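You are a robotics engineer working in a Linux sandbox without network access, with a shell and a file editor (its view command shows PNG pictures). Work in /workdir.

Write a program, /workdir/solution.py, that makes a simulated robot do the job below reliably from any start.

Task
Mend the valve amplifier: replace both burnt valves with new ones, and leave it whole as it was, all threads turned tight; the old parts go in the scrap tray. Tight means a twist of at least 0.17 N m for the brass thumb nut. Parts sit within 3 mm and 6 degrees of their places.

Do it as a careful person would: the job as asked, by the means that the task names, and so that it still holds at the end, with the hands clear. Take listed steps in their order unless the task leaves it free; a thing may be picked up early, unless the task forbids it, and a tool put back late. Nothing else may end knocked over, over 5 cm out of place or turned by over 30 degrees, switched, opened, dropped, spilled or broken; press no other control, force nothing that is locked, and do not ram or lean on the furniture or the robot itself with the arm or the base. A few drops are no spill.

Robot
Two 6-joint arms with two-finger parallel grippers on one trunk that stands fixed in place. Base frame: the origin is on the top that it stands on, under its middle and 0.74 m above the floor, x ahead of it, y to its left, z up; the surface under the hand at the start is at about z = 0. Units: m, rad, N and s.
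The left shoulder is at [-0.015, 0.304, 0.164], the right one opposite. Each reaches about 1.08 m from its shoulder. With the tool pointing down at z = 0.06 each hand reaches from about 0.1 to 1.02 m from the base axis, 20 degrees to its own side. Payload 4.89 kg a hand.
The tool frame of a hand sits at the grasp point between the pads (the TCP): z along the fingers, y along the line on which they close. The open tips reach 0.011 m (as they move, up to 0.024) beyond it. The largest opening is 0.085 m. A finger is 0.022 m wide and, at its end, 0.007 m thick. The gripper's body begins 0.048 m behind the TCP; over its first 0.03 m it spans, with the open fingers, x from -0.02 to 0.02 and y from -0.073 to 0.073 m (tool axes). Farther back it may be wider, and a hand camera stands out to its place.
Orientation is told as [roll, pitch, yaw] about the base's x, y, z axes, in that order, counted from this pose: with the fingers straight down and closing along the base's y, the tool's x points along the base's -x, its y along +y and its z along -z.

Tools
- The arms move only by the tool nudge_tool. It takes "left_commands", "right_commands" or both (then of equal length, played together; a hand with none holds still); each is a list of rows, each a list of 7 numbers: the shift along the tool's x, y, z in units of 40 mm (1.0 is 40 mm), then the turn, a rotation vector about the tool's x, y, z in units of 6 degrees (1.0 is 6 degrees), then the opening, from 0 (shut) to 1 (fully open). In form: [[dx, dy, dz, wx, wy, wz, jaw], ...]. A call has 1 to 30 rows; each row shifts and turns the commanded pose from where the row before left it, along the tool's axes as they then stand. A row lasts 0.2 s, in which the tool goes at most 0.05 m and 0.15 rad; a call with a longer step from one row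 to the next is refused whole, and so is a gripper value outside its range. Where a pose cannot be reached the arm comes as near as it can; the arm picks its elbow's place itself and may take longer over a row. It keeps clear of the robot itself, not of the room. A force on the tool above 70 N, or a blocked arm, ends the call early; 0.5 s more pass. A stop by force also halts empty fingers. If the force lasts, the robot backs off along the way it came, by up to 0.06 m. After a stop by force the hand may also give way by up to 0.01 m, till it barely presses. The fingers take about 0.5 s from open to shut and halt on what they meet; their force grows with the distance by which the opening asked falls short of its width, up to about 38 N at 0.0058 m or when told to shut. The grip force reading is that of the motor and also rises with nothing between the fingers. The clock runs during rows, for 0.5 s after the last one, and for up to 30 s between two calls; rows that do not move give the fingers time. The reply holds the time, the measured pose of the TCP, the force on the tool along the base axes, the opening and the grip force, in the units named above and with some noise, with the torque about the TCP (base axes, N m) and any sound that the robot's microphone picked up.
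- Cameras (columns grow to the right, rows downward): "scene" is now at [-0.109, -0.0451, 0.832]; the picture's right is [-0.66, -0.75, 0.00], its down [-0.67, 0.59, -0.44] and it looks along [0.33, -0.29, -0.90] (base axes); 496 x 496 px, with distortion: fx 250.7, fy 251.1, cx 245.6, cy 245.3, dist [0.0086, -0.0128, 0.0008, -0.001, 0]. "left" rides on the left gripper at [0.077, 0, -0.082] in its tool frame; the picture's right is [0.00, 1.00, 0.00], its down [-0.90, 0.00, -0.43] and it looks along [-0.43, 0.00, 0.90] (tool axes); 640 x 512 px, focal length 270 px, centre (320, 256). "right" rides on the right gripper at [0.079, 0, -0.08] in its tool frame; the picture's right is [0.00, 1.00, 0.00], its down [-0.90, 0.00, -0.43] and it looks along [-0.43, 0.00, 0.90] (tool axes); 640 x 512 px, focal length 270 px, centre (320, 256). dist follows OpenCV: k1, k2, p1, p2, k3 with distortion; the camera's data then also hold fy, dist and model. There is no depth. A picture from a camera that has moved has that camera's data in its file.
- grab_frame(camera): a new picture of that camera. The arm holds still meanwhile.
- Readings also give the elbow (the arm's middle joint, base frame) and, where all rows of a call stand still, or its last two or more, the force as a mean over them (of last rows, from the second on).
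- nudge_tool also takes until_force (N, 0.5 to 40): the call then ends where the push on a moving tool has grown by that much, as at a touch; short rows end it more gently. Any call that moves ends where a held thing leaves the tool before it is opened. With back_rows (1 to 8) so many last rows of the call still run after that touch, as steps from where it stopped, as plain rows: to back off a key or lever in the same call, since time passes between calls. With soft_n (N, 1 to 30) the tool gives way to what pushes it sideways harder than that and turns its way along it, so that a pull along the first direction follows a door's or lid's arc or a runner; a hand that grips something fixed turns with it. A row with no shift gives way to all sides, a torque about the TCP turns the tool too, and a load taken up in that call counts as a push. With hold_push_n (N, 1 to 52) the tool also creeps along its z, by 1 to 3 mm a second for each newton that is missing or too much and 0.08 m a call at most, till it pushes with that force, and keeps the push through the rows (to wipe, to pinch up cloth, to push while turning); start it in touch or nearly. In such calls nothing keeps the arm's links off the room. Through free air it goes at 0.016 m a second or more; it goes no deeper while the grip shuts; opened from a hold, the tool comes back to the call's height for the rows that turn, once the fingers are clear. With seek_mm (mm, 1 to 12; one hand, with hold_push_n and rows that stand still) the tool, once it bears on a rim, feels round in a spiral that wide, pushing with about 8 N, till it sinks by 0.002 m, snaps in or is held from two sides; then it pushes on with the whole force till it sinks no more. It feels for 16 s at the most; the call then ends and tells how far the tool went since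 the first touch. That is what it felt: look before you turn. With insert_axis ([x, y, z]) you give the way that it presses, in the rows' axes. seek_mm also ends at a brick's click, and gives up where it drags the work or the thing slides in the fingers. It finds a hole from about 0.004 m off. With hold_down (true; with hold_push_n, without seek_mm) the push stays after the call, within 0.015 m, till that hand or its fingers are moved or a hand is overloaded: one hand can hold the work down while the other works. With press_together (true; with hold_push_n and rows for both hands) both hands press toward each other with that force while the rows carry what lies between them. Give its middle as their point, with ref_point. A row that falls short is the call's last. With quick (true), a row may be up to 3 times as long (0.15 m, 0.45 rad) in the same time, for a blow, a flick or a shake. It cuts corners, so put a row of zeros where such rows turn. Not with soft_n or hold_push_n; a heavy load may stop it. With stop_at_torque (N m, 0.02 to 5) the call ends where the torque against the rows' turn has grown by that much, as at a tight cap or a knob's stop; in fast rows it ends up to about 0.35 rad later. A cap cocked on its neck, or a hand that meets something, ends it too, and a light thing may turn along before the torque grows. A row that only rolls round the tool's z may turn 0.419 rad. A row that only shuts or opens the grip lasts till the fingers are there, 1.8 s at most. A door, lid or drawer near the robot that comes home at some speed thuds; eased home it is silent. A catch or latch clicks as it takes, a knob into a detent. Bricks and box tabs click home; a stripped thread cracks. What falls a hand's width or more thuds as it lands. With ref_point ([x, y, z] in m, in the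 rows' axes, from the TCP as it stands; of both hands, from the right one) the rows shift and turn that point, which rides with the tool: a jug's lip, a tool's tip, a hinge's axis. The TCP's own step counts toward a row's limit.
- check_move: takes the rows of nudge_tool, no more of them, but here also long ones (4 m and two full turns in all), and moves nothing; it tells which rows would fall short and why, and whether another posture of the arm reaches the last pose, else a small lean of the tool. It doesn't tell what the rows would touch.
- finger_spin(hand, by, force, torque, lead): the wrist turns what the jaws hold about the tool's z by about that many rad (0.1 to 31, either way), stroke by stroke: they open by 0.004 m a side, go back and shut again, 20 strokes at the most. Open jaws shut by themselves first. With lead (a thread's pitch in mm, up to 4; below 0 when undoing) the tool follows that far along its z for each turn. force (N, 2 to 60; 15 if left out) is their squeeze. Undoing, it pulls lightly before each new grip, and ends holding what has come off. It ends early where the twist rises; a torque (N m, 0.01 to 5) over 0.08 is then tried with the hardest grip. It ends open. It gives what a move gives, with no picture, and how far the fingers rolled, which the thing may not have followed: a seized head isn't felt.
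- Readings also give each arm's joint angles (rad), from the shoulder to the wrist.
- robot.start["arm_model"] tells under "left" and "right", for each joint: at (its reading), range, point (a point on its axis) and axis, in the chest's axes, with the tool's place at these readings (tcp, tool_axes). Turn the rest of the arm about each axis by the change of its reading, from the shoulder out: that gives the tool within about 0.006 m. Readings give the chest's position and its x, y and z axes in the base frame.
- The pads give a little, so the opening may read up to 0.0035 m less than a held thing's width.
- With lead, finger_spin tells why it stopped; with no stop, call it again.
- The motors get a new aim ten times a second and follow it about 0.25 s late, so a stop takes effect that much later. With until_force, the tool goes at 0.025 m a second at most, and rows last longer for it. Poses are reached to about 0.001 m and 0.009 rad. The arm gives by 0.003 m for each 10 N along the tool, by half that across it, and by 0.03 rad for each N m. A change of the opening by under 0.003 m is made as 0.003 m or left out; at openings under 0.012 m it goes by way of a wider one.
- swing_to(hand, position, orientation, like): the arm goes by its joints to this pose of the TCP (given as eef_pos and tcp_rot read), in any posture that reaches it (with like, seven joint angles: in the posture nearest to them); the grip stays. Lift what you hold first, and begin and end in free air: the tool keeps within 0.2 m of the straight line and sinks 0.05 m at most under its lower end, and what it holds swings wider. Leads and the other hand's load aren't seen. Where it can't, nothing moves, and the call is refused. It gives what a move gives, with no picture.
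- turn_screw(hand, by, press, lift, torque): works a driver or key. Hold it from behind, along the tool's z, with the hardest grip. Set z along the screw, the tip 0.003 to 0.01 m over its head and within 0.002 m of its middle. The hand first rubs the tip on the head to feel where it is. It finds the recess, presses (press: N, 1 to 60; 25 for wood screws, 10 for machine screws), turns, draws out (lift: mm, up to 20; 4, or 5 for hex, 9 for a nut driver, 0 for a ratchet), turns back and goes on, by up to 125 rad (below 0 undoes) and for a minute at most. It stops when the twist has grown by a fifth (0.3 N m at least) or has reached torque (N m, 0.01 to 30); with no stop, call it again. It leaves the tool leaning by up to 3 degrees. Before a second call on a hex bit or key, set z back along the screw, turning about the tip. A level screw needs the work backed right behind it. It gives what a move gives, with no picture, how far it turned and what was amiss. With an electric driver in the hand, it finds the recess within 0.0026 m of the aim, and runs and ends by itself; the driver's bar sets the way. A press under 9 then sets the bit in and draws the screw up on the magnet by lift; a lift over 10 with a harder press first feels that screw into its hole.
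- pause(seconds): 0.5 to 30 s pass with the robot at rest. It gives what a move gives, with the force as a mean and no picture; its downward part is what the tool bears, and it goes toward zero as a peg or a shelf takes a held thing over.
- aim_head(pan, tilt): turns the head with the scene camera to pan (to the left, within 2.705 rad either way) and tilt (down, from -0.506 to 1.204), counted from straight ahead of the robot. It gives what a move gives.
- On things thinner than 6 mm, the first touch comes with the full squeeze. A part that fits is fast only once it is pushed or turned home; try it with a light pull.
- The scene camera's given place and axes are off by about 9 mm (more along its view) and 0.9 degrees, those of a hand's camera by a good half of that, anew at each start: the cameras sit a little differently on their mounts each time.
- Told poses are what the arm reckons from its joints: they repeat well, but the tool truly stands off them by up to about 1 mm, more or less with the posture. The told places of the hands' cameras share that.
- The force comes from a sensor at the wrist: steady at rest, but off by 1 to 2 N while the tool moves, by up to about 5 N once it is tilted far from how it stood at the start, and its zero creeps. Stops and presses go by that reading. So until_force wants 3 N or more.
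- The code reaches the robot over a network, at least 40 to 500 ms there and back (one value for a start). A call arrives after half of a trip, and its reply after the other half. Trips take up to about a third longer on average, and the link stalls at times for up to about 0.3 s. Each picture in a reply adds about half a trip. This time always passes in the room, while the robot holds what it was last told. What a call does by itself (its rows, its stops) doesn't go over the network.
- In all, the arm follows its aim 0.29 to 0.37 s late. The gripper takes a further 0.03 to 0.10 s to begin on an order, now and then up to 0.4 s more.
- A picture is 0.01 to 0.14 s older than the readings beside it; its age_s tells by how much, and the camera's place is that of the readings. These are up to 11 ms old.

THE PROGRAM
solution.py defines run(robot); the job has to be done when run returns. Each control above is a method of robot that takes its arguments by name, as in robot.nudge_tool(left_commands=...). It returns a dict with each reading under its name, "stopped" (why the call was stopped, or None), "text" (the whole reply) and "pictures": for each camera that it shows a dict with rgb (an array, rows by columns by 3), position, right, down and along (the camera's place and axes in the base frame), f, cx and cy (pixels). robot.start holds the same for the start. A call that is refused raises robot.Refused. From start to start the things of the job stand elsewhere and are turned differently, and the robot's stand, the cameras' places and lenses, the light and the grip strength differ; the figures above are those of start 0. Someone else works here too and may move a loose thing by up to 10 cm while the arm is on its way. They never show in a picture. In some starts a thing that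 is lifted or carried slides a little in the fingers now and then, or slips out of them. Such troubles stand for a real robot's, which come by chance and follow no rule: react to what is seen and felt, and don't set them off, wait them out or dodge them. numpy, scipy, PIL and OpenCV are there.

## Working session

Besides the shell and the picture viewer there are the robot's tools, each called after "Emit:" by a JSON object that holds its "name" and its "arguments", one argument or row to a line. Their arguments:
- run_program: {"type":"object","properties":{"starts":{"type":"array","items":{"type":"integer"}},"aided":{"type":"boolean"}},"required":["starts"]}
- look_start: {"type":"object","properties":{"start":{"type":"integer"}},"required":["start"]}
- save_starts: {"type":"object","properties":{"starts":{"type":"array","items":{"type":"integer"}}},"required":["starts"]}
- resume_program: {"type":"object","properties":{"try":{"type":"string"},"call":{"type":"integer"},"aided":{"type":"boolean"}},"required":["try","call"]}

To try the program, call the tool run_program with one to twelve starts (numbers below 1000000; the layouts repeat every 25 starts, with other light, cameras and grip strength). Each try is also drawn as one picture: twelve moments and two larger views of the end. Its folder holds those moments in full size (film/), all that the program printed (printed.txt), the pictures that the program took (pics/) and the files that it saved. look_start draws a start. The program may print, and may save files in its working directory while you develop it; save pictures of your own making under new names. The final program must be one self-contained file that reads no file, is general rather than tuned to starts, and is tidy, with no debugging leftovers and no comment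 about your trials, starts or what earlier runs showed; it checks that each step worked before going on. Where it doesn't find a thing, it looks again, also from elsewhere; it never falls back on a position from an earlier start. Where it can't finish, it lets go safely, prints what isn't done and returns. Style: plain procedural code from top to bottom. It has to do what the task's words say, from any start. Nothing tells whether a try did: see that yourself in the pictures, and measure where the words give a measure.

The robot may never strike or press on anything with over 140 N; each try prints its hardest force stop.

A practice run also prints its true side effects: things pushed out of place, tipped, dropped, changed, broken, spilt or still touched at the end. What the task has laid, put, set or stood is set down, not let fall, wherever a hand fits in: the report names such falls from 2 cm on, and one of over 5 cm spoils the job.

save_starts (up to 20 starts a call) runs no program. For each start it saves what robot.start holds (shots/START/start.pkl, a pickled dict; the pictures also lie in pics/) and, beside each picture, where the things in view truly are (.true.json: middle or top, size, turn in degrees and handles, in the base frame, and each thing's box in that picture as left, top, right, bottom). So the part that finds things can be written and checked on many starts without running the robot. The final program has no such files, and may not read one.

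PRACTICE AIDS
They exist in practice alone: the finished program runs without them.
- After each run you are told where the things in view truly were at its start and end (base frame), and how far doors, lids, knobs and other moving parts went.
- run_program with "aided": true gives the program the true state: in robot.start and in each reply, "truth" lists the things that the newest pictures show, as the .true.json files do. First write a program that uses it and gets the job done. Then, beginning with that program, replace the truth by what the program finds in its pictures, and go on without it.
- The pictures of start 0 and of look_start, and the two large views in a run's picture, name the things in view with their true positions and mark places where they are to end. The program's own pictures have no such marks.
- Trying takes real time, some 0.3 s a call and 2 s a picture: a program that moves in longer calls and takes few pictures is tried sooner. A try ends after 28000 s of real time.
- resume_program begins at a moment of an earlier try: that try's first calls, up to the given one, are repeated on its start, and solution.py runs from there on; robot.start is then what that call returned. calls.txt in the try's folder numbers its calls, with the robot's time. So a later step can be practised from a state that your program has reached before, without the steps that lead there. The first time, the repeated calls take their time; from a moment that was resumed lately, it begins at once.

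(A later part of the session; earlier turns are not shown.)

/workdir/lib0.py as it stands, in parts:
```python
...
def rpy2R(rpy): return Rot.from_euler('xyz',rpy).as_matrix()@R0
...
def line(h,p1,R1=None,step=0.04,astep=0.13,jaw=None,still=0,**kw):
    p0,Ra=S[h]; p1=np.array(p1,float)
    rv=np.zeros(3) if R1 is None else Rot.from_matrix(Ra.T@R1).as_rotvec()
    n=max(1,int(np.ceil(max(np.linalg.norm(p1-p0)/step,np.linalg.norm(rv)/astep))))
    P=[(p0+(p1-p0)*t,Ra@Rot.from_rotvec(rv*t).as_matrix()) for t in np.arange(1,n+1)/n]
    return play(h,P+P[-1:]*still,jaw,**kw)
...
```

Emit:
{"name": "resume_program", "arguments": {
  "try": "runs/007_start17",
  "call": 75,
  "aided": true
}}

```text
start 17: the program ran to its end; ended at 644 s after 94 calls; force stops 0; side effects: none; picture: runs/009_start17/film.png
truly, at the start (base frame, m): valve amplifier middle [0.301, -0.172, 0.086], turned -105.0 degrees; valve cage middle [0.274, -0.165, 0.117], turned -105.0 degrees; valve middle [0.437, -0.38, 0.015], turned 165.0 degrees; valve middle [0.274, -0.165, 0.099], turned -105.0 degrees; valve middle [0.195, -0.384, 0.015], turned -93.0 degrees; brass thumb nut middle [0.294, -0.09, 0.165], turned -105.0 degrees; brass thumb nut middle [0.254, -0.24, 0.165], turned -105.0 degrees; burnt valve middle [0.286, -0.123, 0.099], turned -105.0 degrees; burnt valve middle [0.263, -0.208, 0.099], turned -105.0 degrees; scrap tray top [0.309, 0.068, 0.004], turned -103.0 degrees; amplifier leaflet middle [0.585, -0.175, 0.233], turned -90.0 degrees
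truly, at the end (base frame, m): valve amplifier middle [0.29, -0.173, 0.086], turned -111.0 degrees; valve retainer bar middle [0.301, 0.066, 0.038], turned -73.0 degrees; valve cage middle [0.17, 0.031, 0.062], turned -90.0 degrees; valve middle [0.437, -0.38, 0.015], turned 165.0 degrees; valve middle [0.264, -0.163, 0.099], turned -111.0 degrees; valve middle [0.195, -0.384, 0.015], turned -93.0 degrees; brass thumb nut middle [0.151, -0.119, 0.007], turned -166.0 degrees; brass thumb nut middle [0.15, -0.17, 0.007], turned -90.0 degrees; burnt valve middle [0.28, -0.121, 0.099], turned -111.0 degrees; burnt valve middle [0.286, -0.216, 0.097], turned -110.0 degrees; scrap tray top [0.31, 0.068, 0.004], turned -103.0 degrees; valve holder middle [0.35, -0.432, 0.011], turned -90.0 degrees; amplifier leaflet middle [0.585, -0.175, 0.233], turned -90.0 degrees; scrap tray middle [0.31, 0.068, 0.016], turned -103.0 degrees; white mini plug middle [0.321, -0.585, 0.006], turned 90.0 degrees; guide roller middle [0.361, 0.35, 0.009], turned -90.0 degrees
 rpy=[0.002, -0.006, -0.176] F=[15.3, -8.3, 3.2] T=[0.04, 0.56, 0.63] gap=0.0285 gf=36.6 stop= {}
r [ 0.2661 -0.2096  0.1436] t=609.2 p=[0.2657, -0.2101, 0.1433] rpy=[-0.003, 0.007, -0.258] F=[12.8, -10.8, 4.0] T=[0.11, 0.51, 0.61] gap=0.0285 gf=36.6 stop= {}
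r [ 0.2657 -0.2101  0.1433] t=610.8 p=[0.2654, -0.2099, 0.1432] rpy=[0.004, 0.0, -0.348] F=[9.5, -13.1, 5.7] T=[0.24, 0.36, 0.6] gap=0.0285 gf=36.0 stop= {}
r [ 0.2654 -0.2099  0.1432] t=612.1 p=[0.2651, -0.2102, 0.1432] rpy=[-0.002, -0.005, -0.44] F=[10.4, -13.1, 4.1] T=[0.27, 0.51, 0.65] gap=0.0285 gf=36.8 stop= {}
r [ 0.2651 -0.2102  0.1432] t=614.9 p=[0.2653, -0.2102, 0.1431] rpy=[-0.002, -0.007, -0.441] F=[4.4, -15.8, 24.6] T=[0.3, 0.44, 0.56] gap=0.0285 gf=36.8 stop= {}
clock: 614.9
left_eef_pos: [0.3508, 0.3499, 0.4501]
left_tcp_rot: [0.0, 0.0, 0.002]
left_contact_force: [0.2, -0.2, -0.4]
left_mean force: [0.15, -0.06, -0.38]
left_ft_torque: [0.03, 0.01, -0.01]
left_finger_gap: 0.0851
left_grip_force: 0.1
left_joint angles: [-0.229, -0.475, 0.0, 1.653, 1.176, 1.571, -0.227]
left_elbow: [-0.1278, 0.3689, 0.5419]
right_eef_pos: [0.2653, -0.2102, 0.1431]
right_tcp_rot: [-0.002, -0.007, -0.441]
right_contact_force: [4.4, -15.8, 24.6]
right_mean force: [4.82, -15.6, 22.77]
right_ft_torque: [0.3, 0.44, 0.56]
right_finger_gap: 0.0285
right_grip_force: 36.8
right_joint angles: [0.328, -0.487, 0.0, 2.464, 1.981, 1.578, 0.77]
right_elbow: [-0.1309, -0.4781, 0.5399]
right joints allow a turn about the tool's z of: [2.269, -3.84]
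chest position: [0.0, -0.0, 0.164]
chest axes: [[1.0, 0.0, 0.0002], [0.0, 1.0, -0.0001], [-0.0002, 0.0001, 1.0]]
head pan, tilt: [-0.232, 1.021]
[('burnt valve', [0.28, -0.121, 0.099], -111.0, 0), ('burnt valve', [0.267, -0.211, 0.111], 155.0, 1)]
seek [-0.0018  0.0029  0.1432] [0.0, -0.3, 0.7] [0.0, 0.04, 0.02] True None
r [ 0.2598 -0.208   0.1432] t=638.4 p=[0.2591, -0.2074, 0.1431] rpy=[-0.012, 0.005, 1.299] F=[1.7, -2.7, 7.3] T=[-0.13, -0.1, -0.03] gap=0.0285 gf=36.8 stop= {'the right tool went since the first touch': [0.0, 0.0005, 0.0]}
{'stopped': None, 'the right tool went since the first touch': [0.0, 0.0005, 0.0]}
[('burnt valve', [0.28, -0.121, 0.099], -111.0, 0), ('burnt valve', [0.26, -0.206, 0.111], -105.0, 1)]
r [ 0.2591 -0.2074  0.1431] t=640.2 p=[0.2592, -0.207, 0.1431] rpy=[-0.012, 0.005, 1.299] F=[0.3, -0.5, -0.1] T=[0.06, 0.03, 0.02] gap=0.04 gf=0.1 stop= {}
[('burnt valve', [0.28, -0.121, 0.099], -111.0, 0), ('burnt valve', [0.286, -0.216, 0.097], -110.0, 41)]
```

```bash
cd /workdir; d=$(ls -d runs/* | tail -1); cat $d/printed.txt | grep -v "^left\|^chest\|^head" | cut -c1-260 | head -48; tail -1 $d/calls.txt
```

```text
r [ 0.2738 -0.1655  0.21  ] t=483.7 p=[0.2736, -0.1649, 0.2099] rpy=[0.002, -0.002, 1.311] F=[0.1, -0.2, 0.3] T=[-0.01, 0.0, 0.02] gap=0.0403 gf=0.0 stop= {}
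r [ 0.2738 -0.1655  0.168 ] t=485.1 p=[0.2738, -0.1647, 0.1681] rpy=[0.002, -0.001, 1.313] F=[0.5, 0.2, 0.6] T=[-0.04, 0.07, 0.03] gap=0.0403 gf=0.0 stop= {}
r [ 0.2738 -0.1655  0.168 ] t=486.3 p=[0.2737, -0.1647, 0.1682] rpy=[0.002, -0.001, 1.313] F=[-0.5, 0.2, 2.8] T=[-0.29, 0.13, -0.04] gap=0.02 gf=37.1 stop= {}
bar (0, 0, 0) [-1.000e-04  8.000e-04  1.704e-01] [0.3, -0.3, -0.6] [0.03, 0.04, 0.03] False None
bar (1, 0, 0) [-0.      0.0009  0.1705] [0.5, -0.2, -0.4] [0.02, 0.04, 0.04] False None
bar (2, 0, 0) [0.     0.0009 0.1975] [0.3, -0.3, 0.8] [0.07, 0.05, 0.03] True None
bar (0, 1.5, 0) [ 0.0002 -0.0005  0.1974] [0.4, 0.4, 0.6] [0.09, 0.02, 0.02] True None
bar (0, -2.5, 0) [-1.000e-04 -1.000e-04  1.977e-01] [0.2, 0.1, 0.4] [-0.07, -0.01, 0.04] True None
bar (0, 0, 1.2) [-0.0007  0.0004  0.1973] [0.2, -0.4, 1.1] [0.13, 0.0, 0.02] True None
bar (0, 0, 0) [ 0.0007 -0.0002  0.1698] [0.4, 0.6, -0.2] [0.02, 0.05, 0.03] False None
r [ 0.15 -0.26  0.24] t=527.2 p=[0.1507, -0.2596, 0.2407] rpy=[0.004, 0.01, 1.566] F=[0.4, -0.1, -0.4] T=[-0.01, 0.06, 0.02] gap=0.02 gf=36.9 stop= {}
r [0.3   0.068 0.24 ] t=530.5 p=[0.301, 0.0678, 0.2377] rpy=[0.004, 0.01, 1.864] F=[-0.1, -0.1, -0.3] T=[0.01, -0.02, 0.03] gap=0.02 gf=36.7 stop= {}
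r [0.3   0.068 0.022] t=534.3 p=[0.3012, 0.0681, 0.0499] rpy=[-0.005, 0.004, 1.866] F=[1.1, 0.5, 3.4] T=[-0.04, 0.06, 0.05] gap=0.02 gf=37.2 stop=stopped in row 3 (right hand): the force on the tool changed by as much as was asked; the  {}
r [0.3012 0.0681 0.0499] t=535.5 p=[0.3009, 0.0662, 0.0493] rpy=[0.005, 0.007, 1.866] F=[0.2, 0.5, 0.4] T=[-0.09, 0.03, 0.03] gap=0.0355 gf=0.1 stop= {}
r [ 0.2624 -0.208   0.2   ] t=546.5 p=[0.2627, -0.208, 0.2032] rpy=[0.005, 0.005, 1.314] F=[-0.1, -0.1, 0.2] T=[-0.02, -0.01, 0.02] gap=0.0448 gf=0.1 stop= {}
r [ 0.2624 -0.208   0.128 ] t=548.3 p=[0.2622, -0.2095, 0.1318] rpy=[0.007, 0.009, 1.316] F=[0.6, -0.2, 0.1] T=[0.0, 0.09, 0.02] gap=0.0444 gf=0.1 stop= {}
r [ 0.2624 -0.208   0.128 ] t=549.5 p=[0.2621, -0.2095, 0.132] rpy=[0.002, 0.009, 1.316] F=[2.3, -0.8, 2.8] T=[-0.05, -0.01, 0.03] gap=0.0285 gf=36.6 stop= {}
valve (0, 0, 0) [-0.0002 -0.0013  0.1393] [1.1, 0.1, -4.0] [0.02, -0.03, 0.02] True None
valve (1, 0, 0) [-2.000e-04 -1.000e-04  1.405e-01] [0.7, 0.0, 0.0] [-0.02, 0.08, 0.06] True None
valve (-1, 0, 0) [0.0003 0.0006 0.1434] [0.5, 0.2, 0.9] [-0.02, 0.02, 0.03] True None
valve (2, 0, 0) [-1.000e-04  4.000e-04  1.402e-01] [0.7, 0.8, 0.6] [-0.01, 0.04, 0.06] True None
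valve (-2, 0, 0) [-1.000e-04 -9.000e-04  1.434e-01] [0.0, -0.1, 0.8] [0.01, 0.0, 0.01] True None
valve (0, 1.5, 0) [ 0.     -0.      0.1434] [-0.4, -0.4, 0.7] [0.01, 0.0, 0.03] True None
valve (0, -1.5, 0) [ 0.0005 -0.0002  0.1424] [0.7, 0.2, -0.1] [-0.01, 0.09, 0.03] True None
valve (0, 3, 0) [-0.0006  0.0002  0.1434] [0.0, -0.6, 1.0] [0.05, 0.01, 0.03] True None
valve (0, 0, 6) [ 0.0003 -0.0004  0.1429] [0.1, -0.7, 0.4] [-0.04, 0.05, 0.03] True None
valve (0, 0, 12) [-0.0004  0.0002  0.1435] [0.7, -0.4, 0.8] [0.06, 0.05, 0.03] True None
valve (0, 0, -12) [-0.0005  0.0002  0.1432] [-0.4, -0.4, 1.0] [-0.04, 0.12, 0.03] True None
valve (0, 0, 20) [0.0006 0.0002 0.1432] [0.5, -0.4, 1.1] [0.06, 0.01, 0.03] True None
rot 70 [0.0005 0.0002 0.1435] [0.7, 0.0, 1.1] [0.0, 0.04, 0.02] True None
r [ 0.2629 -0.2078  0.1435] t=603.2 p=[0.2648, -0.208, 0.1435] rpy=[0.004, 0.003, 0.096] F=[5.7, -2.9, 4.7] T=[-0.02, 0.17, 0.26] gap=0.0285 gf=37.3 stop= {}
r [ 0.2648 -0.208   0.1435] t=604.8 p=[0.2667, -0.2086, 0.1433] rpy=[0.002, -0.002, 0.002] F=[14.5, -6.9, 4.4] T=[-0.1, 0.48, 0.57] gap=0.0285 gf=36.7 stop= {}
r [ 0.2667 -0.2086  0.1433] t=606.2 p=[0.2669, -0.2096, 0.1437] rpy=[0.0, 0.007, -0.084] F=[14.4, -11.5, 6.4] T=[0.1, 0.48, 0.65] gap=0.0285 gf=36.8 stop= {}
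r [ 0.2669 -0.2096  0.1437] t=607.8 p=[0.2661, -0.2096, 0.1436] rpy=[0.002, -0.006, -0.176] F=[15.3, -8.3, 3.2] T=[0.04, 0.56, 0.63] gap=0.0285 gf=36.6 stop= {}
r [ 0.2661 -0.2096  0.1436] t=609.2 p=[0.2657, -0.2101, 0.1433] rpy=[-0.003, 0.007, -0.258] F=[12.8, -10.8, 4.0] T=[0.11, 0.51, 0.61] gap=0.0285 gf=36.6 stop= {}
r [ 0.2657 -0.2101  0.1433] t=610.8 p=[0.2654, -0.2099, 0.1432] rpy=[0.004, 0.0, -0.348] F=[9.5, -13.1, 5.7] T=[0.24, 0.36, 0.6] gap=0.0285 gf=36.0 stop= {}
r [ 0.2654 -0.2099  0.1432] t=612.1 p=[0.2651, -0.2102, 0.1432] rpy=[-0.002, -0.005, -0.44] F=[10.4, -13.1, 4.1] T=[0.27, 0.51, 0.65] gap=0.0285 gf=36.8 stop= {}
r [ 0.2651 -0.2102  0.1432] t=614.9 p=[0.2653, -0.2102, 0.1431] rpy=[-0.002, -0.007, -0.441] F=[4.4, -15.8, 24.6] T=[0.3, 0.44, 0.56] gap=0.0285 gf=36.8 stop= {}
clock: 614.9
right_eef_pos: [0.2653, -0.2102, 0.1431]
right_tcp_rot: [-0.002, -0.007, -0.441]
right_contact_force: [4.4, -15.8, 24.6]
right_mean force: [4.82, -15.6, 22.77]
right_ft_torque: [0.3, 0.44, 0.56]
right_finger_gap: 0.0285
right_grip_force: 36.8
right_joint angles: [0.328, -0.487, 0.0, 2.464, 1.981, 1.578, 0.77]
right_elbow: [-0.1309, -0.4781, 0.5399]
169 643.5 s grab_frame
```

```bash
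cd /workdir; mkdir -p src; cat > tmp/cal0.py <<'E'
exec(open('lib0.py').read())
from scipy.optimize import least_squares
np.set_printoptions(precision=4,suppress=True,linewidth=200)
def load(f):
    d=pickle.load(open(f,'rb')); d['R']=np.column_stack([d['right'],d['down'],d['along']]); return d
def campose(d,c): return d['position']+d['R']@c[:3], d['R']@Rot.from_rotvec(c[3:6]).as_matrix()
def proj(d,c,P):
    o,R=campose(d,c); X=(P-o)@R; return X[:,:2]/X[:,2:]*d['f']*(1+c[6])+[319.5,255.5]
def world(a,P): return P@Rot.from_euler('z',a[2]).as_matrix().T+[a[0],a[1],0]
def rect(u0,u1,v0,v1,z,n=14):
    C=np.array([[u0,v0,z],[u1,v0,z],[u1,v1,z],[u0,v1,z]]); P=[];T=[]
    for i in range(4):
        t=np.linspace(.08,.92,n)[:,None]; P.append(C[i]*(1-t)+C[(i+1)%4]*t); T.append(np.tile(C[(i+1)%4]-C[i],(n,1)))
    T=np.vstack(T); return np.vstack(P),T/np.linalg.norm(T,axis=1)[:,None]
def search(im,x,nrm,k):
    s=np.arange(-k-1,k+1.01,.5); tg=np.c_[-nrm[:,1],nrm[:,0]]
    pr=0
    for t in(-1.5,0,1.5):
        g=(x[:,None]+nrm[:,None]*s[None,:,None]+tg[:,None]*t).astype(np.float32)
        pr=pr+cv2.remap(im,g[...,0],g[...,1],cv2.INTER_LINEAR)
    G=np.linalg.norm(pr[:,2:]-pr[:,:-2],axis=2)/3; s=s[1:-1]
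    i=np.clip(G.argmax(1),1,len(s)-2); r=np.arange(len(x)); a,b,c=G[r,i-1],G[r,i],G[r,i+1]
    return s[i]+.5*np.clip(.5*(a-c)/np.minimum(a-2*b+c,-1e-6),-1,1), b
if __name__=='__main__':
  V=[load(f'runs/005_start17/top{k}.pkl') for k in range(7)]
  x=np.r_[0.2742,-0.1652,np.radians(-105),-0.004,np.zeros(6)]
  P,T=rect(-.095,.095,-.027,.027,.159,25)
  for k in (12,10,7,4,3,2,2):
    obs=[]
    for d in V:
        p=proj(d,x[3:],world(x,P)); t=proj(d,x[3:],world(x,P+T*1e-3))-p; t/=np.linalg.norm(t,axis=1)[:,None]; n=np.c_[-t[:,1],t[:,0]]
        s,g=search(d['rgb'].astype(np.float32),p,n,k); ok=(g>15)&(p[:,1]>5)&(p[:,1]<300)&(p[:,0]>5)&(p[:,0]<635)
        obs.append((ok,p+n*s[:,None],n))
    def res(x): return np.concatenate([((proj(d,x[3:],world(x,P))-q)*n).sum(1)[ok] for d,(ok,q,n) in zip(V,obs)]+[x[3:]/[.005,.005,.005,.01,.01,.01,.001]*.3])
    o=least_squares(res,x,loss='cauchy',f_scale=max(k/6,.3),x_scale=1e-3); x=o.x
    print(k,x,np.median(abs(o.fun)))
  np.save('tmp/cal17.npy',x)
  def ortho(f,z,a=x,ext=(-.14,.14,-.08,.14),sc=3500):
    d=load(f); u,v=np.meshgrid(np.arange(ext[0],ext[1],1/sc),np.arange(ext[3],ext[2],-1/sc))
    p=proj(d,x[3:],world(a,np.c_[u.ravel(),v.ravel(),np.full(u.size,z)])).astype(np.float32)
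    im=cv2.remap(d['rgb'],p[:,0].reshape(u.shape),p[:,1].reshape(u.shape),cv2.INTER_CUBIC); im=(255*(im/255.)**.7).astype(np.uint8)
    for g in np.arange(-14,15):
        X=int((g*.01-ext[0])*sc); Y=int((ext[3]-g*.01)*sc)
        for g2 in np.arange(-14,15): cv2.circle(im,(X,int((ext[3]-g2*.01)*sc)),1 if g%5 or g2%5 else 3,(0,255,255),-1)
    return im[:,:,::-1]
  cv2.imwrite('tmp/a.png',np.vstack([np.hstack([ortho('runs/008_start17/valves0.pkl',.055),ortho('runs/008_start17/valves2.pkl',.055)]),np.hstack([ortho('runs/008_start17/valves0.pkl',.115),ortho('runs/008_start17/valves2.pkl',.115)])]))
E
python3 tmp/cal0.py
```

```text
12 [ 0.274  -0.1656 -1.8316 -0.0049  0.002   0.0007  0.0155 -0.0003 -0.0011  0.0016] 0.6672994812961937
10 [ 0.274  -0.1656 -1.8361 -0.0047  0.0019  0.0006  0.0149 -0.0027  0.0029  0.0016] 0.5839729368166774
7 [ 0.274  -0.1656 -1.8407 -0.0046  0.0018  0.0005  0.0136 -0.0047  0.0069  0.0011] 0.4863559635175825
4 [ 0.274  -0.1657 -1.8455 -0.0044  0.0013  0.0002  0.0106 -0.0069  0.0111  0.0003] 0.30724333684095134
3 [ 0.2741 -0.1657 -1.8445 -0.0045  0.0012  0.0001  0.0095 -0.0062  0.0101  0.0002] 0.28573000363383133
2 [ 0.2741 -0.1657 -1.8439 -0.0046  0.0011 -0.      0.0087 -0.0054  0.0097  0.0001] 0.21177123401580367
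2 [ 0.2741 -0.1657 -1.8417 -0.0047  0.0011 -0.      0.0085 -0.0045  0.0078  0.0001] 0.19402463125747835
```

View /workdir/tmp/a.png

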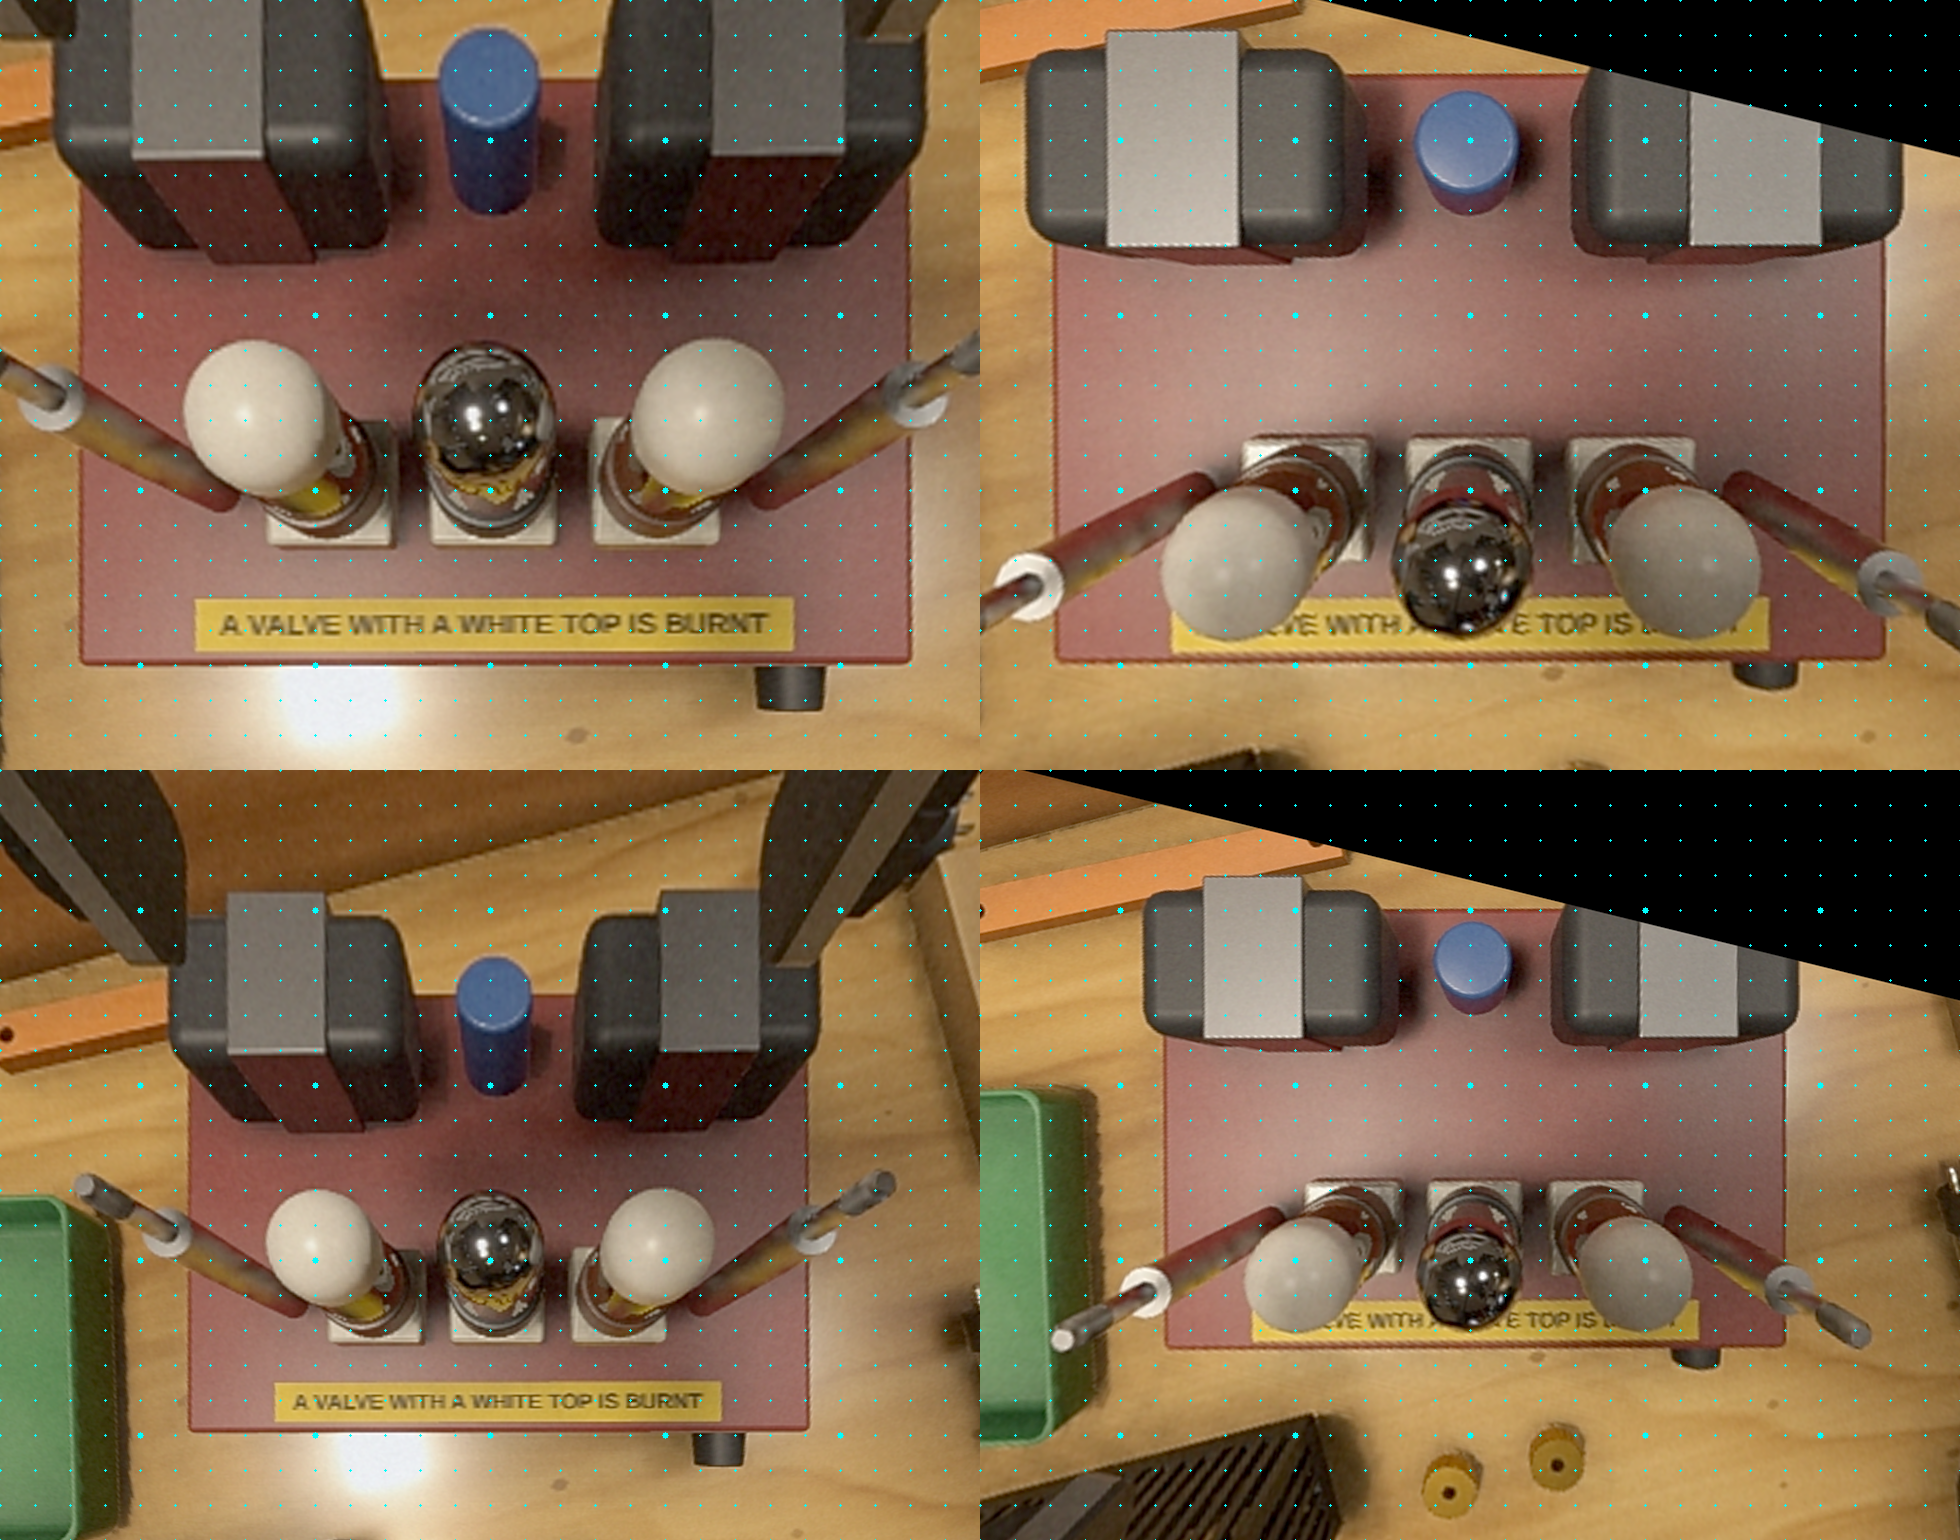

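```bash
cd /workdir; cat > tmp/t.py <<'E'
exec(open('lib0.py').read())
import glob
np.set_printoptions(precision=5,suppress=True,linewidth=200)
M=[];A=[]
for f in glob.glob('runs/00[3-9]*/*.pkl'):
    d=pickle.load(open(f,'rb')); r=d['read']; R=rpy2R(r['right_tcp_rot']); C=np.column_stack([d['right'],d['down'],d['along']])
    M.append(R.T@(d['position']-r['right_eef_pos'])); A.append(R.T@C)
print(len(M),np.median(M,0),np.std(M,0)); print(np.median(A,0), np.degrees(np.arcsin(np.median(A,0)[0,2])))
E
python3 tmp/t.py
cat > src/a_head.py <<'E'
"""Mend the valve amplifier: open it, swap the two burnt valves for new ones and close it again.

The right arm does the job and the left one is folded away. Places are 4 x 4 frames in the base
frame. Things are found by colour, then measured by fitting their edges in the hand camera's
pictures. Every move through the air is checked against a model of the arm and the bench.
"""
import cv2
import numpy as np
from scipy.spatial.transform import Rotation

UP = np.array([0.0, 0.0, 1.0])
STATE = {}          # the robot, its last reply, the commanded pose, the camera's correction
THINGS = {}         # name -> (frame, boxes): what the arm has to keep clear of


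class Trouble(Exception):
    """A step did not work out."""


# ---------------------------------------------------------------- frames

def frame(position=(0, 0, 0), turn=(0, 0, 0)):
    """A frame from a position and a rotation vector or matrix."""
    result = np.eye(4)
    turn = np.asarray(turn, float)
    result[:3, :3] = turn if turn.ndim == 2 else cv2.Rodrigues(turn)[0]
    result[:3, 3] = position
    return result


def flat(x, y, z=0.0, yaw=0.0):
    return frame((x, y, z), (0, 0, yaw))


def shifted(place, by):
    return frame(by) @ place


def inverse(place):
    return frame(-place[:3, :3].T @ place[:3, 3], place[:3, :3].T)


def apply(place, points):
    return np.asarray(points, float) @ place[:3, :3].T + place[:3, 3]


def turn_of(place):
    return Rotation.from_matrix(place[:3, :3]).as_rotvec()


def yaw_of(place):
    return np.arctan2(place[1, 0], place[0, 0])


def apart(a, b):
    """Distance and angle between two frames."""
    cosine = (np.sum(a[:3, :3] * b[:3, :3]) - 1) / 2
    return np.linalg.norm(a[:3, 3] - b[:3, 3]), np.arccos(np.clip(cosine, -1, 1))


def between(a, b, share):
    turn = frame(turn=turn_of(inverse(a) @ b) * share)
    return frame(a[:3, 3] + (b[:3, 3] - a[:3, 3]) * share, (a @ turn)[:3, :3])


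def wrapped(angle, period=2 * np.pi):
    return (angle + period / 2) % period - period / 2


def box(x0, x1, y0, y1, z0, z1):
    return np.array([[x0, y0, z0], [x1, y1, z1]], float)


def corners(bounds):
    return np.array([[x, y, z] for x in bounds[:, 0] for y in bounds[:, 1] for z in bounds[:, 2]])


DOWN = frame(turn=(0, np.pi, 0))        # fingers straight down, closing along y


def from_above(x, y, z, yaw=0.0, lean=0.0):
    """A tool frame; lean > 0 tips the hand backward, so that its camera comes out on top."""
    return flat(x, y, z, yaw) @ DOWN @ frame(turn=(0, -lean, 0))


E
cat > src/b_arm.py <<'E'
# ---------------------------------------------------------------- the arm's geometry

JOINT_LOW = np.array([-2.9, -1.6, 0.15, -1.1, 0.3, -2.98])
JOINT_HIGH = np.array([2.9, 1.9, 2.8, 4.7, 2.84, 2.98])
FOOT = np.array([0.06, -0.42])          # the right arm's first axis
SHOULDER_SWEEP = 0.222                  # how far its shoulder swings out, at the height of the cage
CAMERA_MOUNT = frame((0.077, 0, -0.0814), (0, -np.radians(25.5), 0)) @ frame(turn=(0, 0, np.pi / 2))


def skeleton(joints, side=1):
    """The tool frames, and the points and axes of the links, for rows of joint angles."""
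    q = np.atleast_2d(joints)[:, :, None]
    heading, zero = side * q[:, 0], 0 * q[:, 0]
    ahead = np.hstack([np.cos(heading), np.sin(heading), zero])
    aside = side * np.hstack([-np.sin(heading), np.cos(heading), zero])
    bend = q[:, 1] + q[:, 2]
    pitch = bend - q[:, 3]
    base = zero + [FOOT[0], side * FOOT[1], 0.164]
    elbow = base + 0.425 * (np.sin(q[:, 1]) * ahead + np.cos(q[:, 1]) * UP)
    wrist = elbow + 0.392 * (np.sin(bend) * ahead + np.cos(bend) * UP)
    onward = np.cos(pitch) * ahead - np.sin(pitch) * UP
    centre = wrist + 0.134 * aside + 0.1 * onward
    z = aside * np.cos(q[:, 4]) - (np.sin(pitch) * ahead + np.cos(pitch) * UP) * np.sin(q[:, 4])
    x = -onward * np.cos(q[:, 5]) - side * np.cross(z, onward) * np.sin(q[:, 5])
    tools = np.tile(np.eye(4), (len(q), 1, 1))
    tools[:, :3] = np.stack([x, np.cross(z, x), z, centre + 0.242 * z], axis=2)
    return tools, base, elbow, wrist, centre, aside, onward


def joints_for(tool):
    """The right arm's joint angles for a tool frame, or None where it is out of reach."""
    x, z = tool[:3, 0], tool[:3, 2]
    centre = tool[:3, 3] - 0.242 * z - [*FOOT, 0.164]
    radius = np.hypot(centre[0], centre[1])
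    if radius < 0.15:
        return None
    heading = np.arctan2(centre[1], centre[0]) - np.arcsin(0.134 / radius)
    ahead = np.array([np.cos(heading), np.sin(heading), 0])
    pitch = np.arctan2(-z @ ahead, -z[2])
    onward = np.cos(pitch) * ahead - np.sin(pitch) * UP
    out, high = (centre - 0.1 * onward) @ ahead, centre[2] - 0.1 * onward[2]
    cosine = (out ** 2 + high ** 2 - 0.425 ** 2 - 0.392 ** 2) / (2 * 0.425 * 0.392)
    if abs(cosine) > 1:
        return None
    elbow = np.arccos(cosine)
    shoulder = np.arctan2(out, high) - np.arctan2(0.392 * np.sin(elbow), 0.425 + 0.392 * cosine)
    swing = np.arccos(np.clip(z[1] * ahead[0] - z[0] * ahead[1], -1, 1))
    roll = np.arctan2(-np.cross(z, onward) @ x, -onward @ x)
    joints = np.array([heading, shoulder, elbow, shoulder + elbow - pitch, swing, roll])
    return joints if np.all(joints > JOINT_LOW) and np.all(joints < JOINT_HIGH) else None


def tip_reach(gap):
    """How far the finger tips stand beyond the TCP."""
    return np.sqrt(0.0572 ** 2 - (gap / 2 - 0.005) ** 2) - 0.0335


def finger_parts(gap):
    """One finger as straight pieces: (y, z) at both ends, half width along x, half thickness."""
    y, tip = gap / 2, tip_reach(gap)
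    knuckle = (y + 0.0255, tip - 0.051)
    crank = (0.055 + gap / 12, -0.063 - gap * 0.28)
    return [((y + 0.004, tip - 0.004), (y + 0.004, tip - 0.036), 0.011, 0.004),
            ((y + 0.007, tip - 0.026), (y + 0.012, tip - 0.045), 0.013, 0.007),
            ((y + 0.012, tip - 0.042), knuckle, 0.014, 0.007),
            (knuckle, crank, 0.014, 0.008),
            ((y + 0.008, tip - 0.046), (0.013, -0.077), 0.02, 0.007)]


def hand_balls(gap):
    """The gripper and its camera as balls (x, y, z, radius) in the tool frame."""
    balls = [(0, 0, z, 0.043) for z in (-0.135, -0.115, -0.095)]
    balls += [(0, y, -0.07, 0.023) for y in (-0.02, 0, 0.02)]
    balls += [(x, y, z, 0.022) for x, z in ((0.05, -0.115), (0.083, -0.095)) for y in (-0.012, 0.012)]
    for start, end, width, radius in finger_parts(gap):
        for y, z in np.linspace(start, end, 5):
            balls += [(x, side * y, z, radius) for x in (radius - width, 0, width - radius) for side in (-1, 1)]
    return np.array(balls)


def balls_of(boxes):
    """Fill boxes with balls."""
    balls = []
    for low, high in boxes:
        radius = min(np.min(high - low) / 2, 0.014)
        axes = [np.linspace(a + radius, b - radius, int(np.ceil((b - a - 2 * radius) / 0.016)) + 1)
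                for a, b in zip(low, high)]
        balls += [(x, y, z, radius) for x in axes[0] for y in axes[1] for z in axes[2]]
    return np.array(balls)


def arm_balls(joints):
    """The tool frames, and the links as balls: centres, radii and the number of their link."""
    tools, base, elbow, wrist, centre, aside, onward = skeleton(joints)
    z = tools[:, :3, 2]
    links = [(base - 0.13 * UP, base + 0.02 * UP, 0.066, 4),
             (base + 0.05 * aside, base + 0.158 * aside, 0.061, 5),
             (base + 0.138 * aside, elbow + 0.138 * aside, 0.055, 14),
             (elbow + 0.02 * aside, elbow + 0.155 * aside, 0.063, 4),
             (elbow + 0.007 * aside, wrist + 0.007 * aside, 0.043, 13),
             (wrist - 0.025 * aside, wrist + 0.134 * aside, 0.044, 6),
             (centre - 0.125 * onward, centre, 0.044, 5),
             (centre - 0.025 * z, centre + 0.09 * z, 0.044, 5)]
    centres = np.concatenate([np.linspace(a, b, count, axis=1) for a, b, _, count in links], axis=1)
    counts = [link[3] for link in links]
    return tools, centres, np.repeat([link[2] for link in links], counts), np.repeat(np.arange(8), counts)


def box_distance(points, place, boxes):
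    """Distance from each point to the nearest of a thing's boxes (below 0 inside)."""
    local = apply(inverse(place), points)
    nearest = np.inf
    for low, high in boxes:
        out = np.maximum(low - local, local - high)
        nearest = np.minimum(nearest, np.linalg.norm(np.maximum(out, 0), axis=-1) + np.minimum(out.max(-1), 0))
    return nearest


def room_distance(points, skip=()):
    """Distance from each point to the known things and to the odds and ends on the bench."""
    nearest = np.hypot(clutter_distance(points), np.maximum(points[..., 2] - CLUTTER_HEIGHT, 0))
    for name, (place, boxes) in THINGS.items():
        if name not in skip:
            nearest = np.minimum(nearest, box_distance(points, place, boxes))
    return nearest


def clearance(joints, gap, load=None, skip=(), low=False):
    """The least room that arm, hand and load have, for each row of joint angles.

    The hand and its load may touch the things named in skip; with low, also the bench.
    """
    tools, arm, radii, link = arm_balls(joints)
    hand = hand_balls(gap) if load is None else np.vstack([hand_balls(gap), load])
    held = hand[:, :3] @ tools[:, :3, :3].transpose(0, 2, 1) + tools[:, None, :3, 3]
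    room = [room_distance(arm[:, link > 0]) - radii[link > 0], room_distance(held, skip) - hand[:, 3],
            arm[:, link > 1, 2] - radii[link > 1] - 0.01]
    bulky = slice(0, 10) if low else slice(None)
    room.append(held[:, bulky, 2] - hand[bulky, 3])
    every = np.r_[0:10, 10:len(hand):5]
    for mine, my_radii, others in ((held[:, every], hand[every, 3], (link < 3) | (link == 4)),
                                   (arm[:, link > 4], radii[link > 4], link < 3)):
        spans = np.linalg.norm(mine[:, :, None] - arm[:, None, others], axis=3) - radii[others]
        room.append(spans.min(2) - my_radii - 0.008)
    return np.min([part.min(1) for part in room], axis=0)


def joint_steps(a, b, step=0.035):
    weights = np.array([1, 1, 1, 0.5, 0.5, 0.3])
    return np.linspace(a, b, int(np.max(np.abs(b - a) * weights) / step) + 2)


def find_path(start, goal, gap, load=None):
    """Joint waypoints from start to goal that keep clear of everything, or None."""
    ends = clearance(np.array([start, goal]), gap, load)

    def free(a, b):
        steps = joint_steps(a, b)
        wanted = np.full(len(steps), 0.015)
        for end, room in zip((start, goal), ends):
            wanted = np.minimum(wanted, room - 0.002 + 0.02 * np.abs(steps - end).max(1))
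        return all(np.all(clearance(steps[part], gap, load) >= wanted[part])
                   for part in (slice(None, None, 6), slice(None)))

    def raised(joints, height):
        tool = skeleton(joints)[0][0]
        return joints_for(shifted(tool, UP * max(height - tool[2, 3], 0)))

    if free(start, goal):
        return [start, goal]
    for height in (0.14, 0.2, 0.26, 0.32, 0.38, 0.44):
        path = [start, raised(start, height), raised(goal, height), goal]
        if all(q is not None for q in path) and all(free(a, b) for a, b in zip(path, path[1:])):
            return path
    random = np.random.default_rng(0)
    trees = [[[start]], [[goal]]]
    for count in range(240):
        grown, other = trees[count % 2], trees[1 - count % 2]
        near = (start, goal)[random.integers(2)]
        level = random.uniform() < 0.7 and max(abs(q[4] - np.pi / 2) for q in (start, goal)) < 0.05
        via = near + random.normal(size=6) * [0.4, 0.35, 0.4, 0.4, 0.3, 0.9]
        if level:
            via[3:5] = via[1] + via[2] - (near[1] + near[2] - near[3]), near[4]
        via = np.clip(via, JOINT_LOW, JOINT_HIGH)
        if skeleton(via)[0][0, 2, 2] > -0.45 or clearance(via, gap, load)[0] < 0.015:
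            continue
        stems = [min(tree, key=lambda path: np.abs(path[-1] - via).sum()) for tree in (grown, other)]
        if free(stems[0][-1], via):
            grown.append(stems[0] + [via])
            if free(via, stems[1][-1]):
                path = grown[-1] + stems[1][::-1]
                return path[::-1] if count % 2 else path
    return None


E
cat > src/c_move.py <<'E'
# ---------------------------------------------------------------- moving

def measured(hand="right"):
    reply = STATE["reply"]
    turn = Rotation.from_euler("xyz", reply[hand + "_tcp_rot"]).as_matrix()
    return frame(reply[hand + "_eef_pos"], turn) @ DOWN


def reading(name):
    return np.array(STATE["reply"]["right_" + name])


def rows_through(start, poses, gap):
    rows = []
    for pose in poses:
        step = inverse(start) @ pose
        rows.append([*(step[:3, 3] / 0.04), *(turn_of(step) / np.radians(6)), gap / 0.085])
        start = pose
    return np.array(rows).tolist()


def play(poses, gap=None, **options):
    """Take the right hand through these frames; returns why it stopped early, or None."""
    if gap is not None:
        STATE["gap"] = gap
    for first in range(0, len(poses), 30):
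        part = poses[first:first + 30]
        reply = STATE["robot"].nudge_tool(right_commands=rows_through(STATE["tool"], part, STATE["gap"]), **options)
        STATE["reply"] = reply
        if reply["stopped"] or "hold_push_n" in options or "soft_n" in options:
            STATE["tool"] = measured()
            return reply["stopped"]
        pressed = np.linalg.norm(reading("contact_force")) > 4
        STATE["tool"] = between(part[-1], measured(), 0 if pressed else 0.5)
    return None


def line_to(goal, step=0.03, start=None):
    start = STATE["tool"] if start is None else start
    distance, angle = apart(start, goal)
    count = int(max(distance / step, angle / 0.12)) + 1
    return [between(start, goal, (i + 1) / count) for i in range(count)]


def slide(goal, step=0.03, gap=None, **options):
    """Move in a straight line."""
    return play(line_to(goal, step), gap, **options)


def rise(height, step=0.03):
    return slide(shifted(STATE["tool"], UP * height), step)


def set_jaws(gap):
    play([STATE["tool"]], gap)
    return float(reading("finger_gap"))


def frames_along(path, side=1):
    """Tool frames along joint waypoints, spaced to fit into rows."""
    fine = skeleton(np.vstack([joint_steps(a, b, 0.005) for a, b in zip(path, path[1:])]), side)[0]
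    poses = [fine[0]]
    for pose in fine[1:-1]:
        distance, angle = apart(poses[-1], pose)
        if distance > 0.03 or angle > 0.11:
            poses.append(pose)
    return poses[1:] + [fine[-1]]


def load_balls():
    return None if STATE["held"] is None else STATE["held"]["balls"]


def travel(goal, gap=None):
    """Go to a tool frame through free air. False, with nothing moved, where there is no way."""
    joints = joints_for(goal)
    gap = STATE["gap"] if gap is None else gap
    width = max(gap, float(reading("finger_gap")))
    if joints is None or clearance(joints, width, load_balls())[0] < 0.002:
        return False
    start = joints_for(STATE["tool"])
    start = np.delete(reading("joint angles"), 2) if start is None else start
    path = find_path(start, joints, width, load_balls())
    if path is None:
        return False
    stopped = play(frames_along(path), gap)
    if stopped or apart(measured(), goal)[0] > 0.012:
        raise Trouble(f"a move through the air fell short ({stopped})")
    return True


def fold_left_arm():
    start = np.delete(STATE["reply"]["left_joint angles"], 2)
    high = start + [0, -0.25, 0, -0.25, 0, 0]
    poses = frames_along([start, high, np.array([start[0], -0.8, 1.35, 0.55, np.pi / 2, start[5]])], -1)
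    for first in range(0, len(poses), 30):
        rows = rows_through(measured("left"), poses[first:first + 30], 0.085)
        STATE["reply"] = STATE["robot"].nudge_tool(left_commands=rows)
        if STATE["reply"]["stopped"]:
            raise Trouble("the left arm could not be folded away")
    THINGS["robot"] = (np.eye(4), [box(-0.6, 0.15, 0.18, 0.8, 0, 1.0), box(-0.2, 0.045, -0.06, 0.06, 0, 1.0)])


E
cat > src/dev.py <<'E'
import pickle
def dev_save(name, reply, cam):
    d = dict(reply['pictures'][cam]); d['truth'] = reply.get('truth')
    d['read'] = {k: v for k, v in STATE['reply'].items() if k not in ('pictures', 'text', 'truth')}
    pickle.dump(d, open(name + '.pkl', 'wb'))
def snap(name, cam='right'):
    r = STATE['robot'].grab_frame(camera=cam); dev_save(name, r, cam); return r
def tr(r, *names):
    return [(t['name'], t.get('centre', t.get('top')), t.get('yaw'), t.get('tilt')) for t in (r.get('truth') or []) if any(n in t['name'] for n in names)]
def brief():
    r = STATE['reply']; h = 'right'
    ex = {k: v for k, v in r.items() if not k.startswith(('left', 'right', 'chest', 'head', 'stop')) and k not in ('text', 'pictures', 'truth', 'clock', 'arm_model')}
    return f"t={r['clock']:.1f} p={r[h+'_eef_pos']} rpy={r[h+'_tcp_rot']} F={r[h+'_contact_force']} gap={r[h+'_finger_gap']} {(r['stopped'] or '')[:100]} {ex or ''}"
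E
cat > ex7.py <<'E'
CLUTTER_HEIGHT=0.035
def clutter_distance(p): return np.zeros(p.shape[:-1])
AMP_BOXES=[box(-.12,.12,-.05,.12,0,.055),box(-.098,.098,.064,.116,.055,.108),box(-.095,.095,-.027,.027,.055,.16),box(-.091,.091,-.013,.013,.16,.18)]
def run(robot):
    STATE.update(robot=robot,reply=robot.start,gap=0.085,held=None); STATE['tool']=measured()
    T={t['name']:t for t in robot.start['truth']}
    a=T['valve amplifier']; amp=flat(*a['centre'][:2],0,np.radians(a['yaw']))@flat(0,-0.028)
    THINGS['amp']=(amp,AMP_BOXES); THINGS['back']=(np.eye(4),[box(.435,2,-2,2,0,.11),box(.48,2,-2,2,0,.22),box(.53,2,-2,2,0,.38)])
    fold_left_arm()
    q=np.delete(reading('joint angles'),2); print(q, clearance(q,0.085))
    ahead=np.array([np.cos(q[0]),np.sin(q[0])]); aside=np.array([-ahead[1],ahead[0]])
    p=FOOT+0.134*aside+0.3*ahead
    for k,y in enumerate((0,1.3,-1.3)):
        ok=travel(from_above(*p,0.46,y if q[0]>-1 else y-0.0)); print('first',k,ok,brief())
        if ok: snap(f'first{k}')
    snap('scene','scene'); 
    c=amp[:2,3]; n=0
    for dy,z,d in((0,.29,.05),(1.57,.30,.05),(-1.57,.30,.05),(2.6,.27,.0),(-2.6,.27,.0),(.7,.25,.05)):
        y=yaw_of(amp)+np.pi/2+dy; p=c+d*np.array([np.cos(y),np.sin(y)])+amp[:2,1]*0.025
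        ok=travel(from_above(*p,z,y)); print('cal',n,ok,brief())
        if ok: snap(f'cal{n}')
        n+=1
    n=0
    for dy in(0.35,0.15,-0.1,-0.3):
        for x,y in((0.30,0),(0.36,0.0),(0.42,0.0)):
            ok=travel(from_above(x,c[1]+dy,0.42,y)); print('sur',n,ok,brief())
            if ok: snap(f'sur{n}'); break
        n+=1
    if travel(from_above(0.40,c[1]+0.05,0.45,0,-0.3)): snap('sur4'); snap('left','left')
E
cat src/a_head.py src/b_arm.py src/c_move.py src/dev.py ex7.py > solution.py
cat > tmp/t.py <<'E'
exec(open('solution.py').read())
np.set_printoptions(precision=4,suppress=True,linewidth=200)
d=pickle.load(open('shots/3/start.pkl','rb')); STATE['reply']=d
for h,s in(('left',-1),('right',1)):
    q=np.delete(d[h+'_joint angles'],2); print(apart(skeleton(q,s)[0][0],measured(h)))
print(joints_for(measured())-q); print(measured()@CAMERA_MOUNT, d['pictures']['right']['position'],d['pictures']['right']['right'],d['pictures']['right']['along'])
print(from_above(0,0,0,0,0.5))
import time; t=time.time(); print(clearance(np.tile(q,(40,1)),0.085)[0],time.time()-t)
E
python3 tmp/t.py
```

```text
71 [ 0.07698  0.00015 -0.0815 ] [0.00035 0.00036 0.00021]
[[-0.00022 -0.90285 -0.42995]
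 [ 1.       0.      -0.0007 ]
 [ 0.0007  -0.43     0.90281]] -25.46428022668539
(np.float64(0.0005590276618797317), np.float64(0.002010343940834803))
(np.float64(0.000290914296712184), np.float64(0.000888277938481417))
[ 0.0007  0.0006 -0.0006  0.0004  0.0008  0.0007]
[[-0.      0.9026  0.4305  0.1638]
 [ 1.      0.0017 -0.0036 -0.3057]
 [-0.004   0.4305 -0.9026  0.4752]
 [ 0.      0.      0.      1.    ]] [ 0.1642 -0.3061  0.4751] [-0.0017  1.     -0.0032] [ 0.4296 -0.0021 -0.903 ]
[[-0.8776  0.      0.4794  0.    ]
 [ 0.      1.      0.      0.    ]
 [-0.4794  0.     -0.8776  0.    ]
 [ 0.      0.      0.      1.    ]]
0.068 0.0067327022552490234
```

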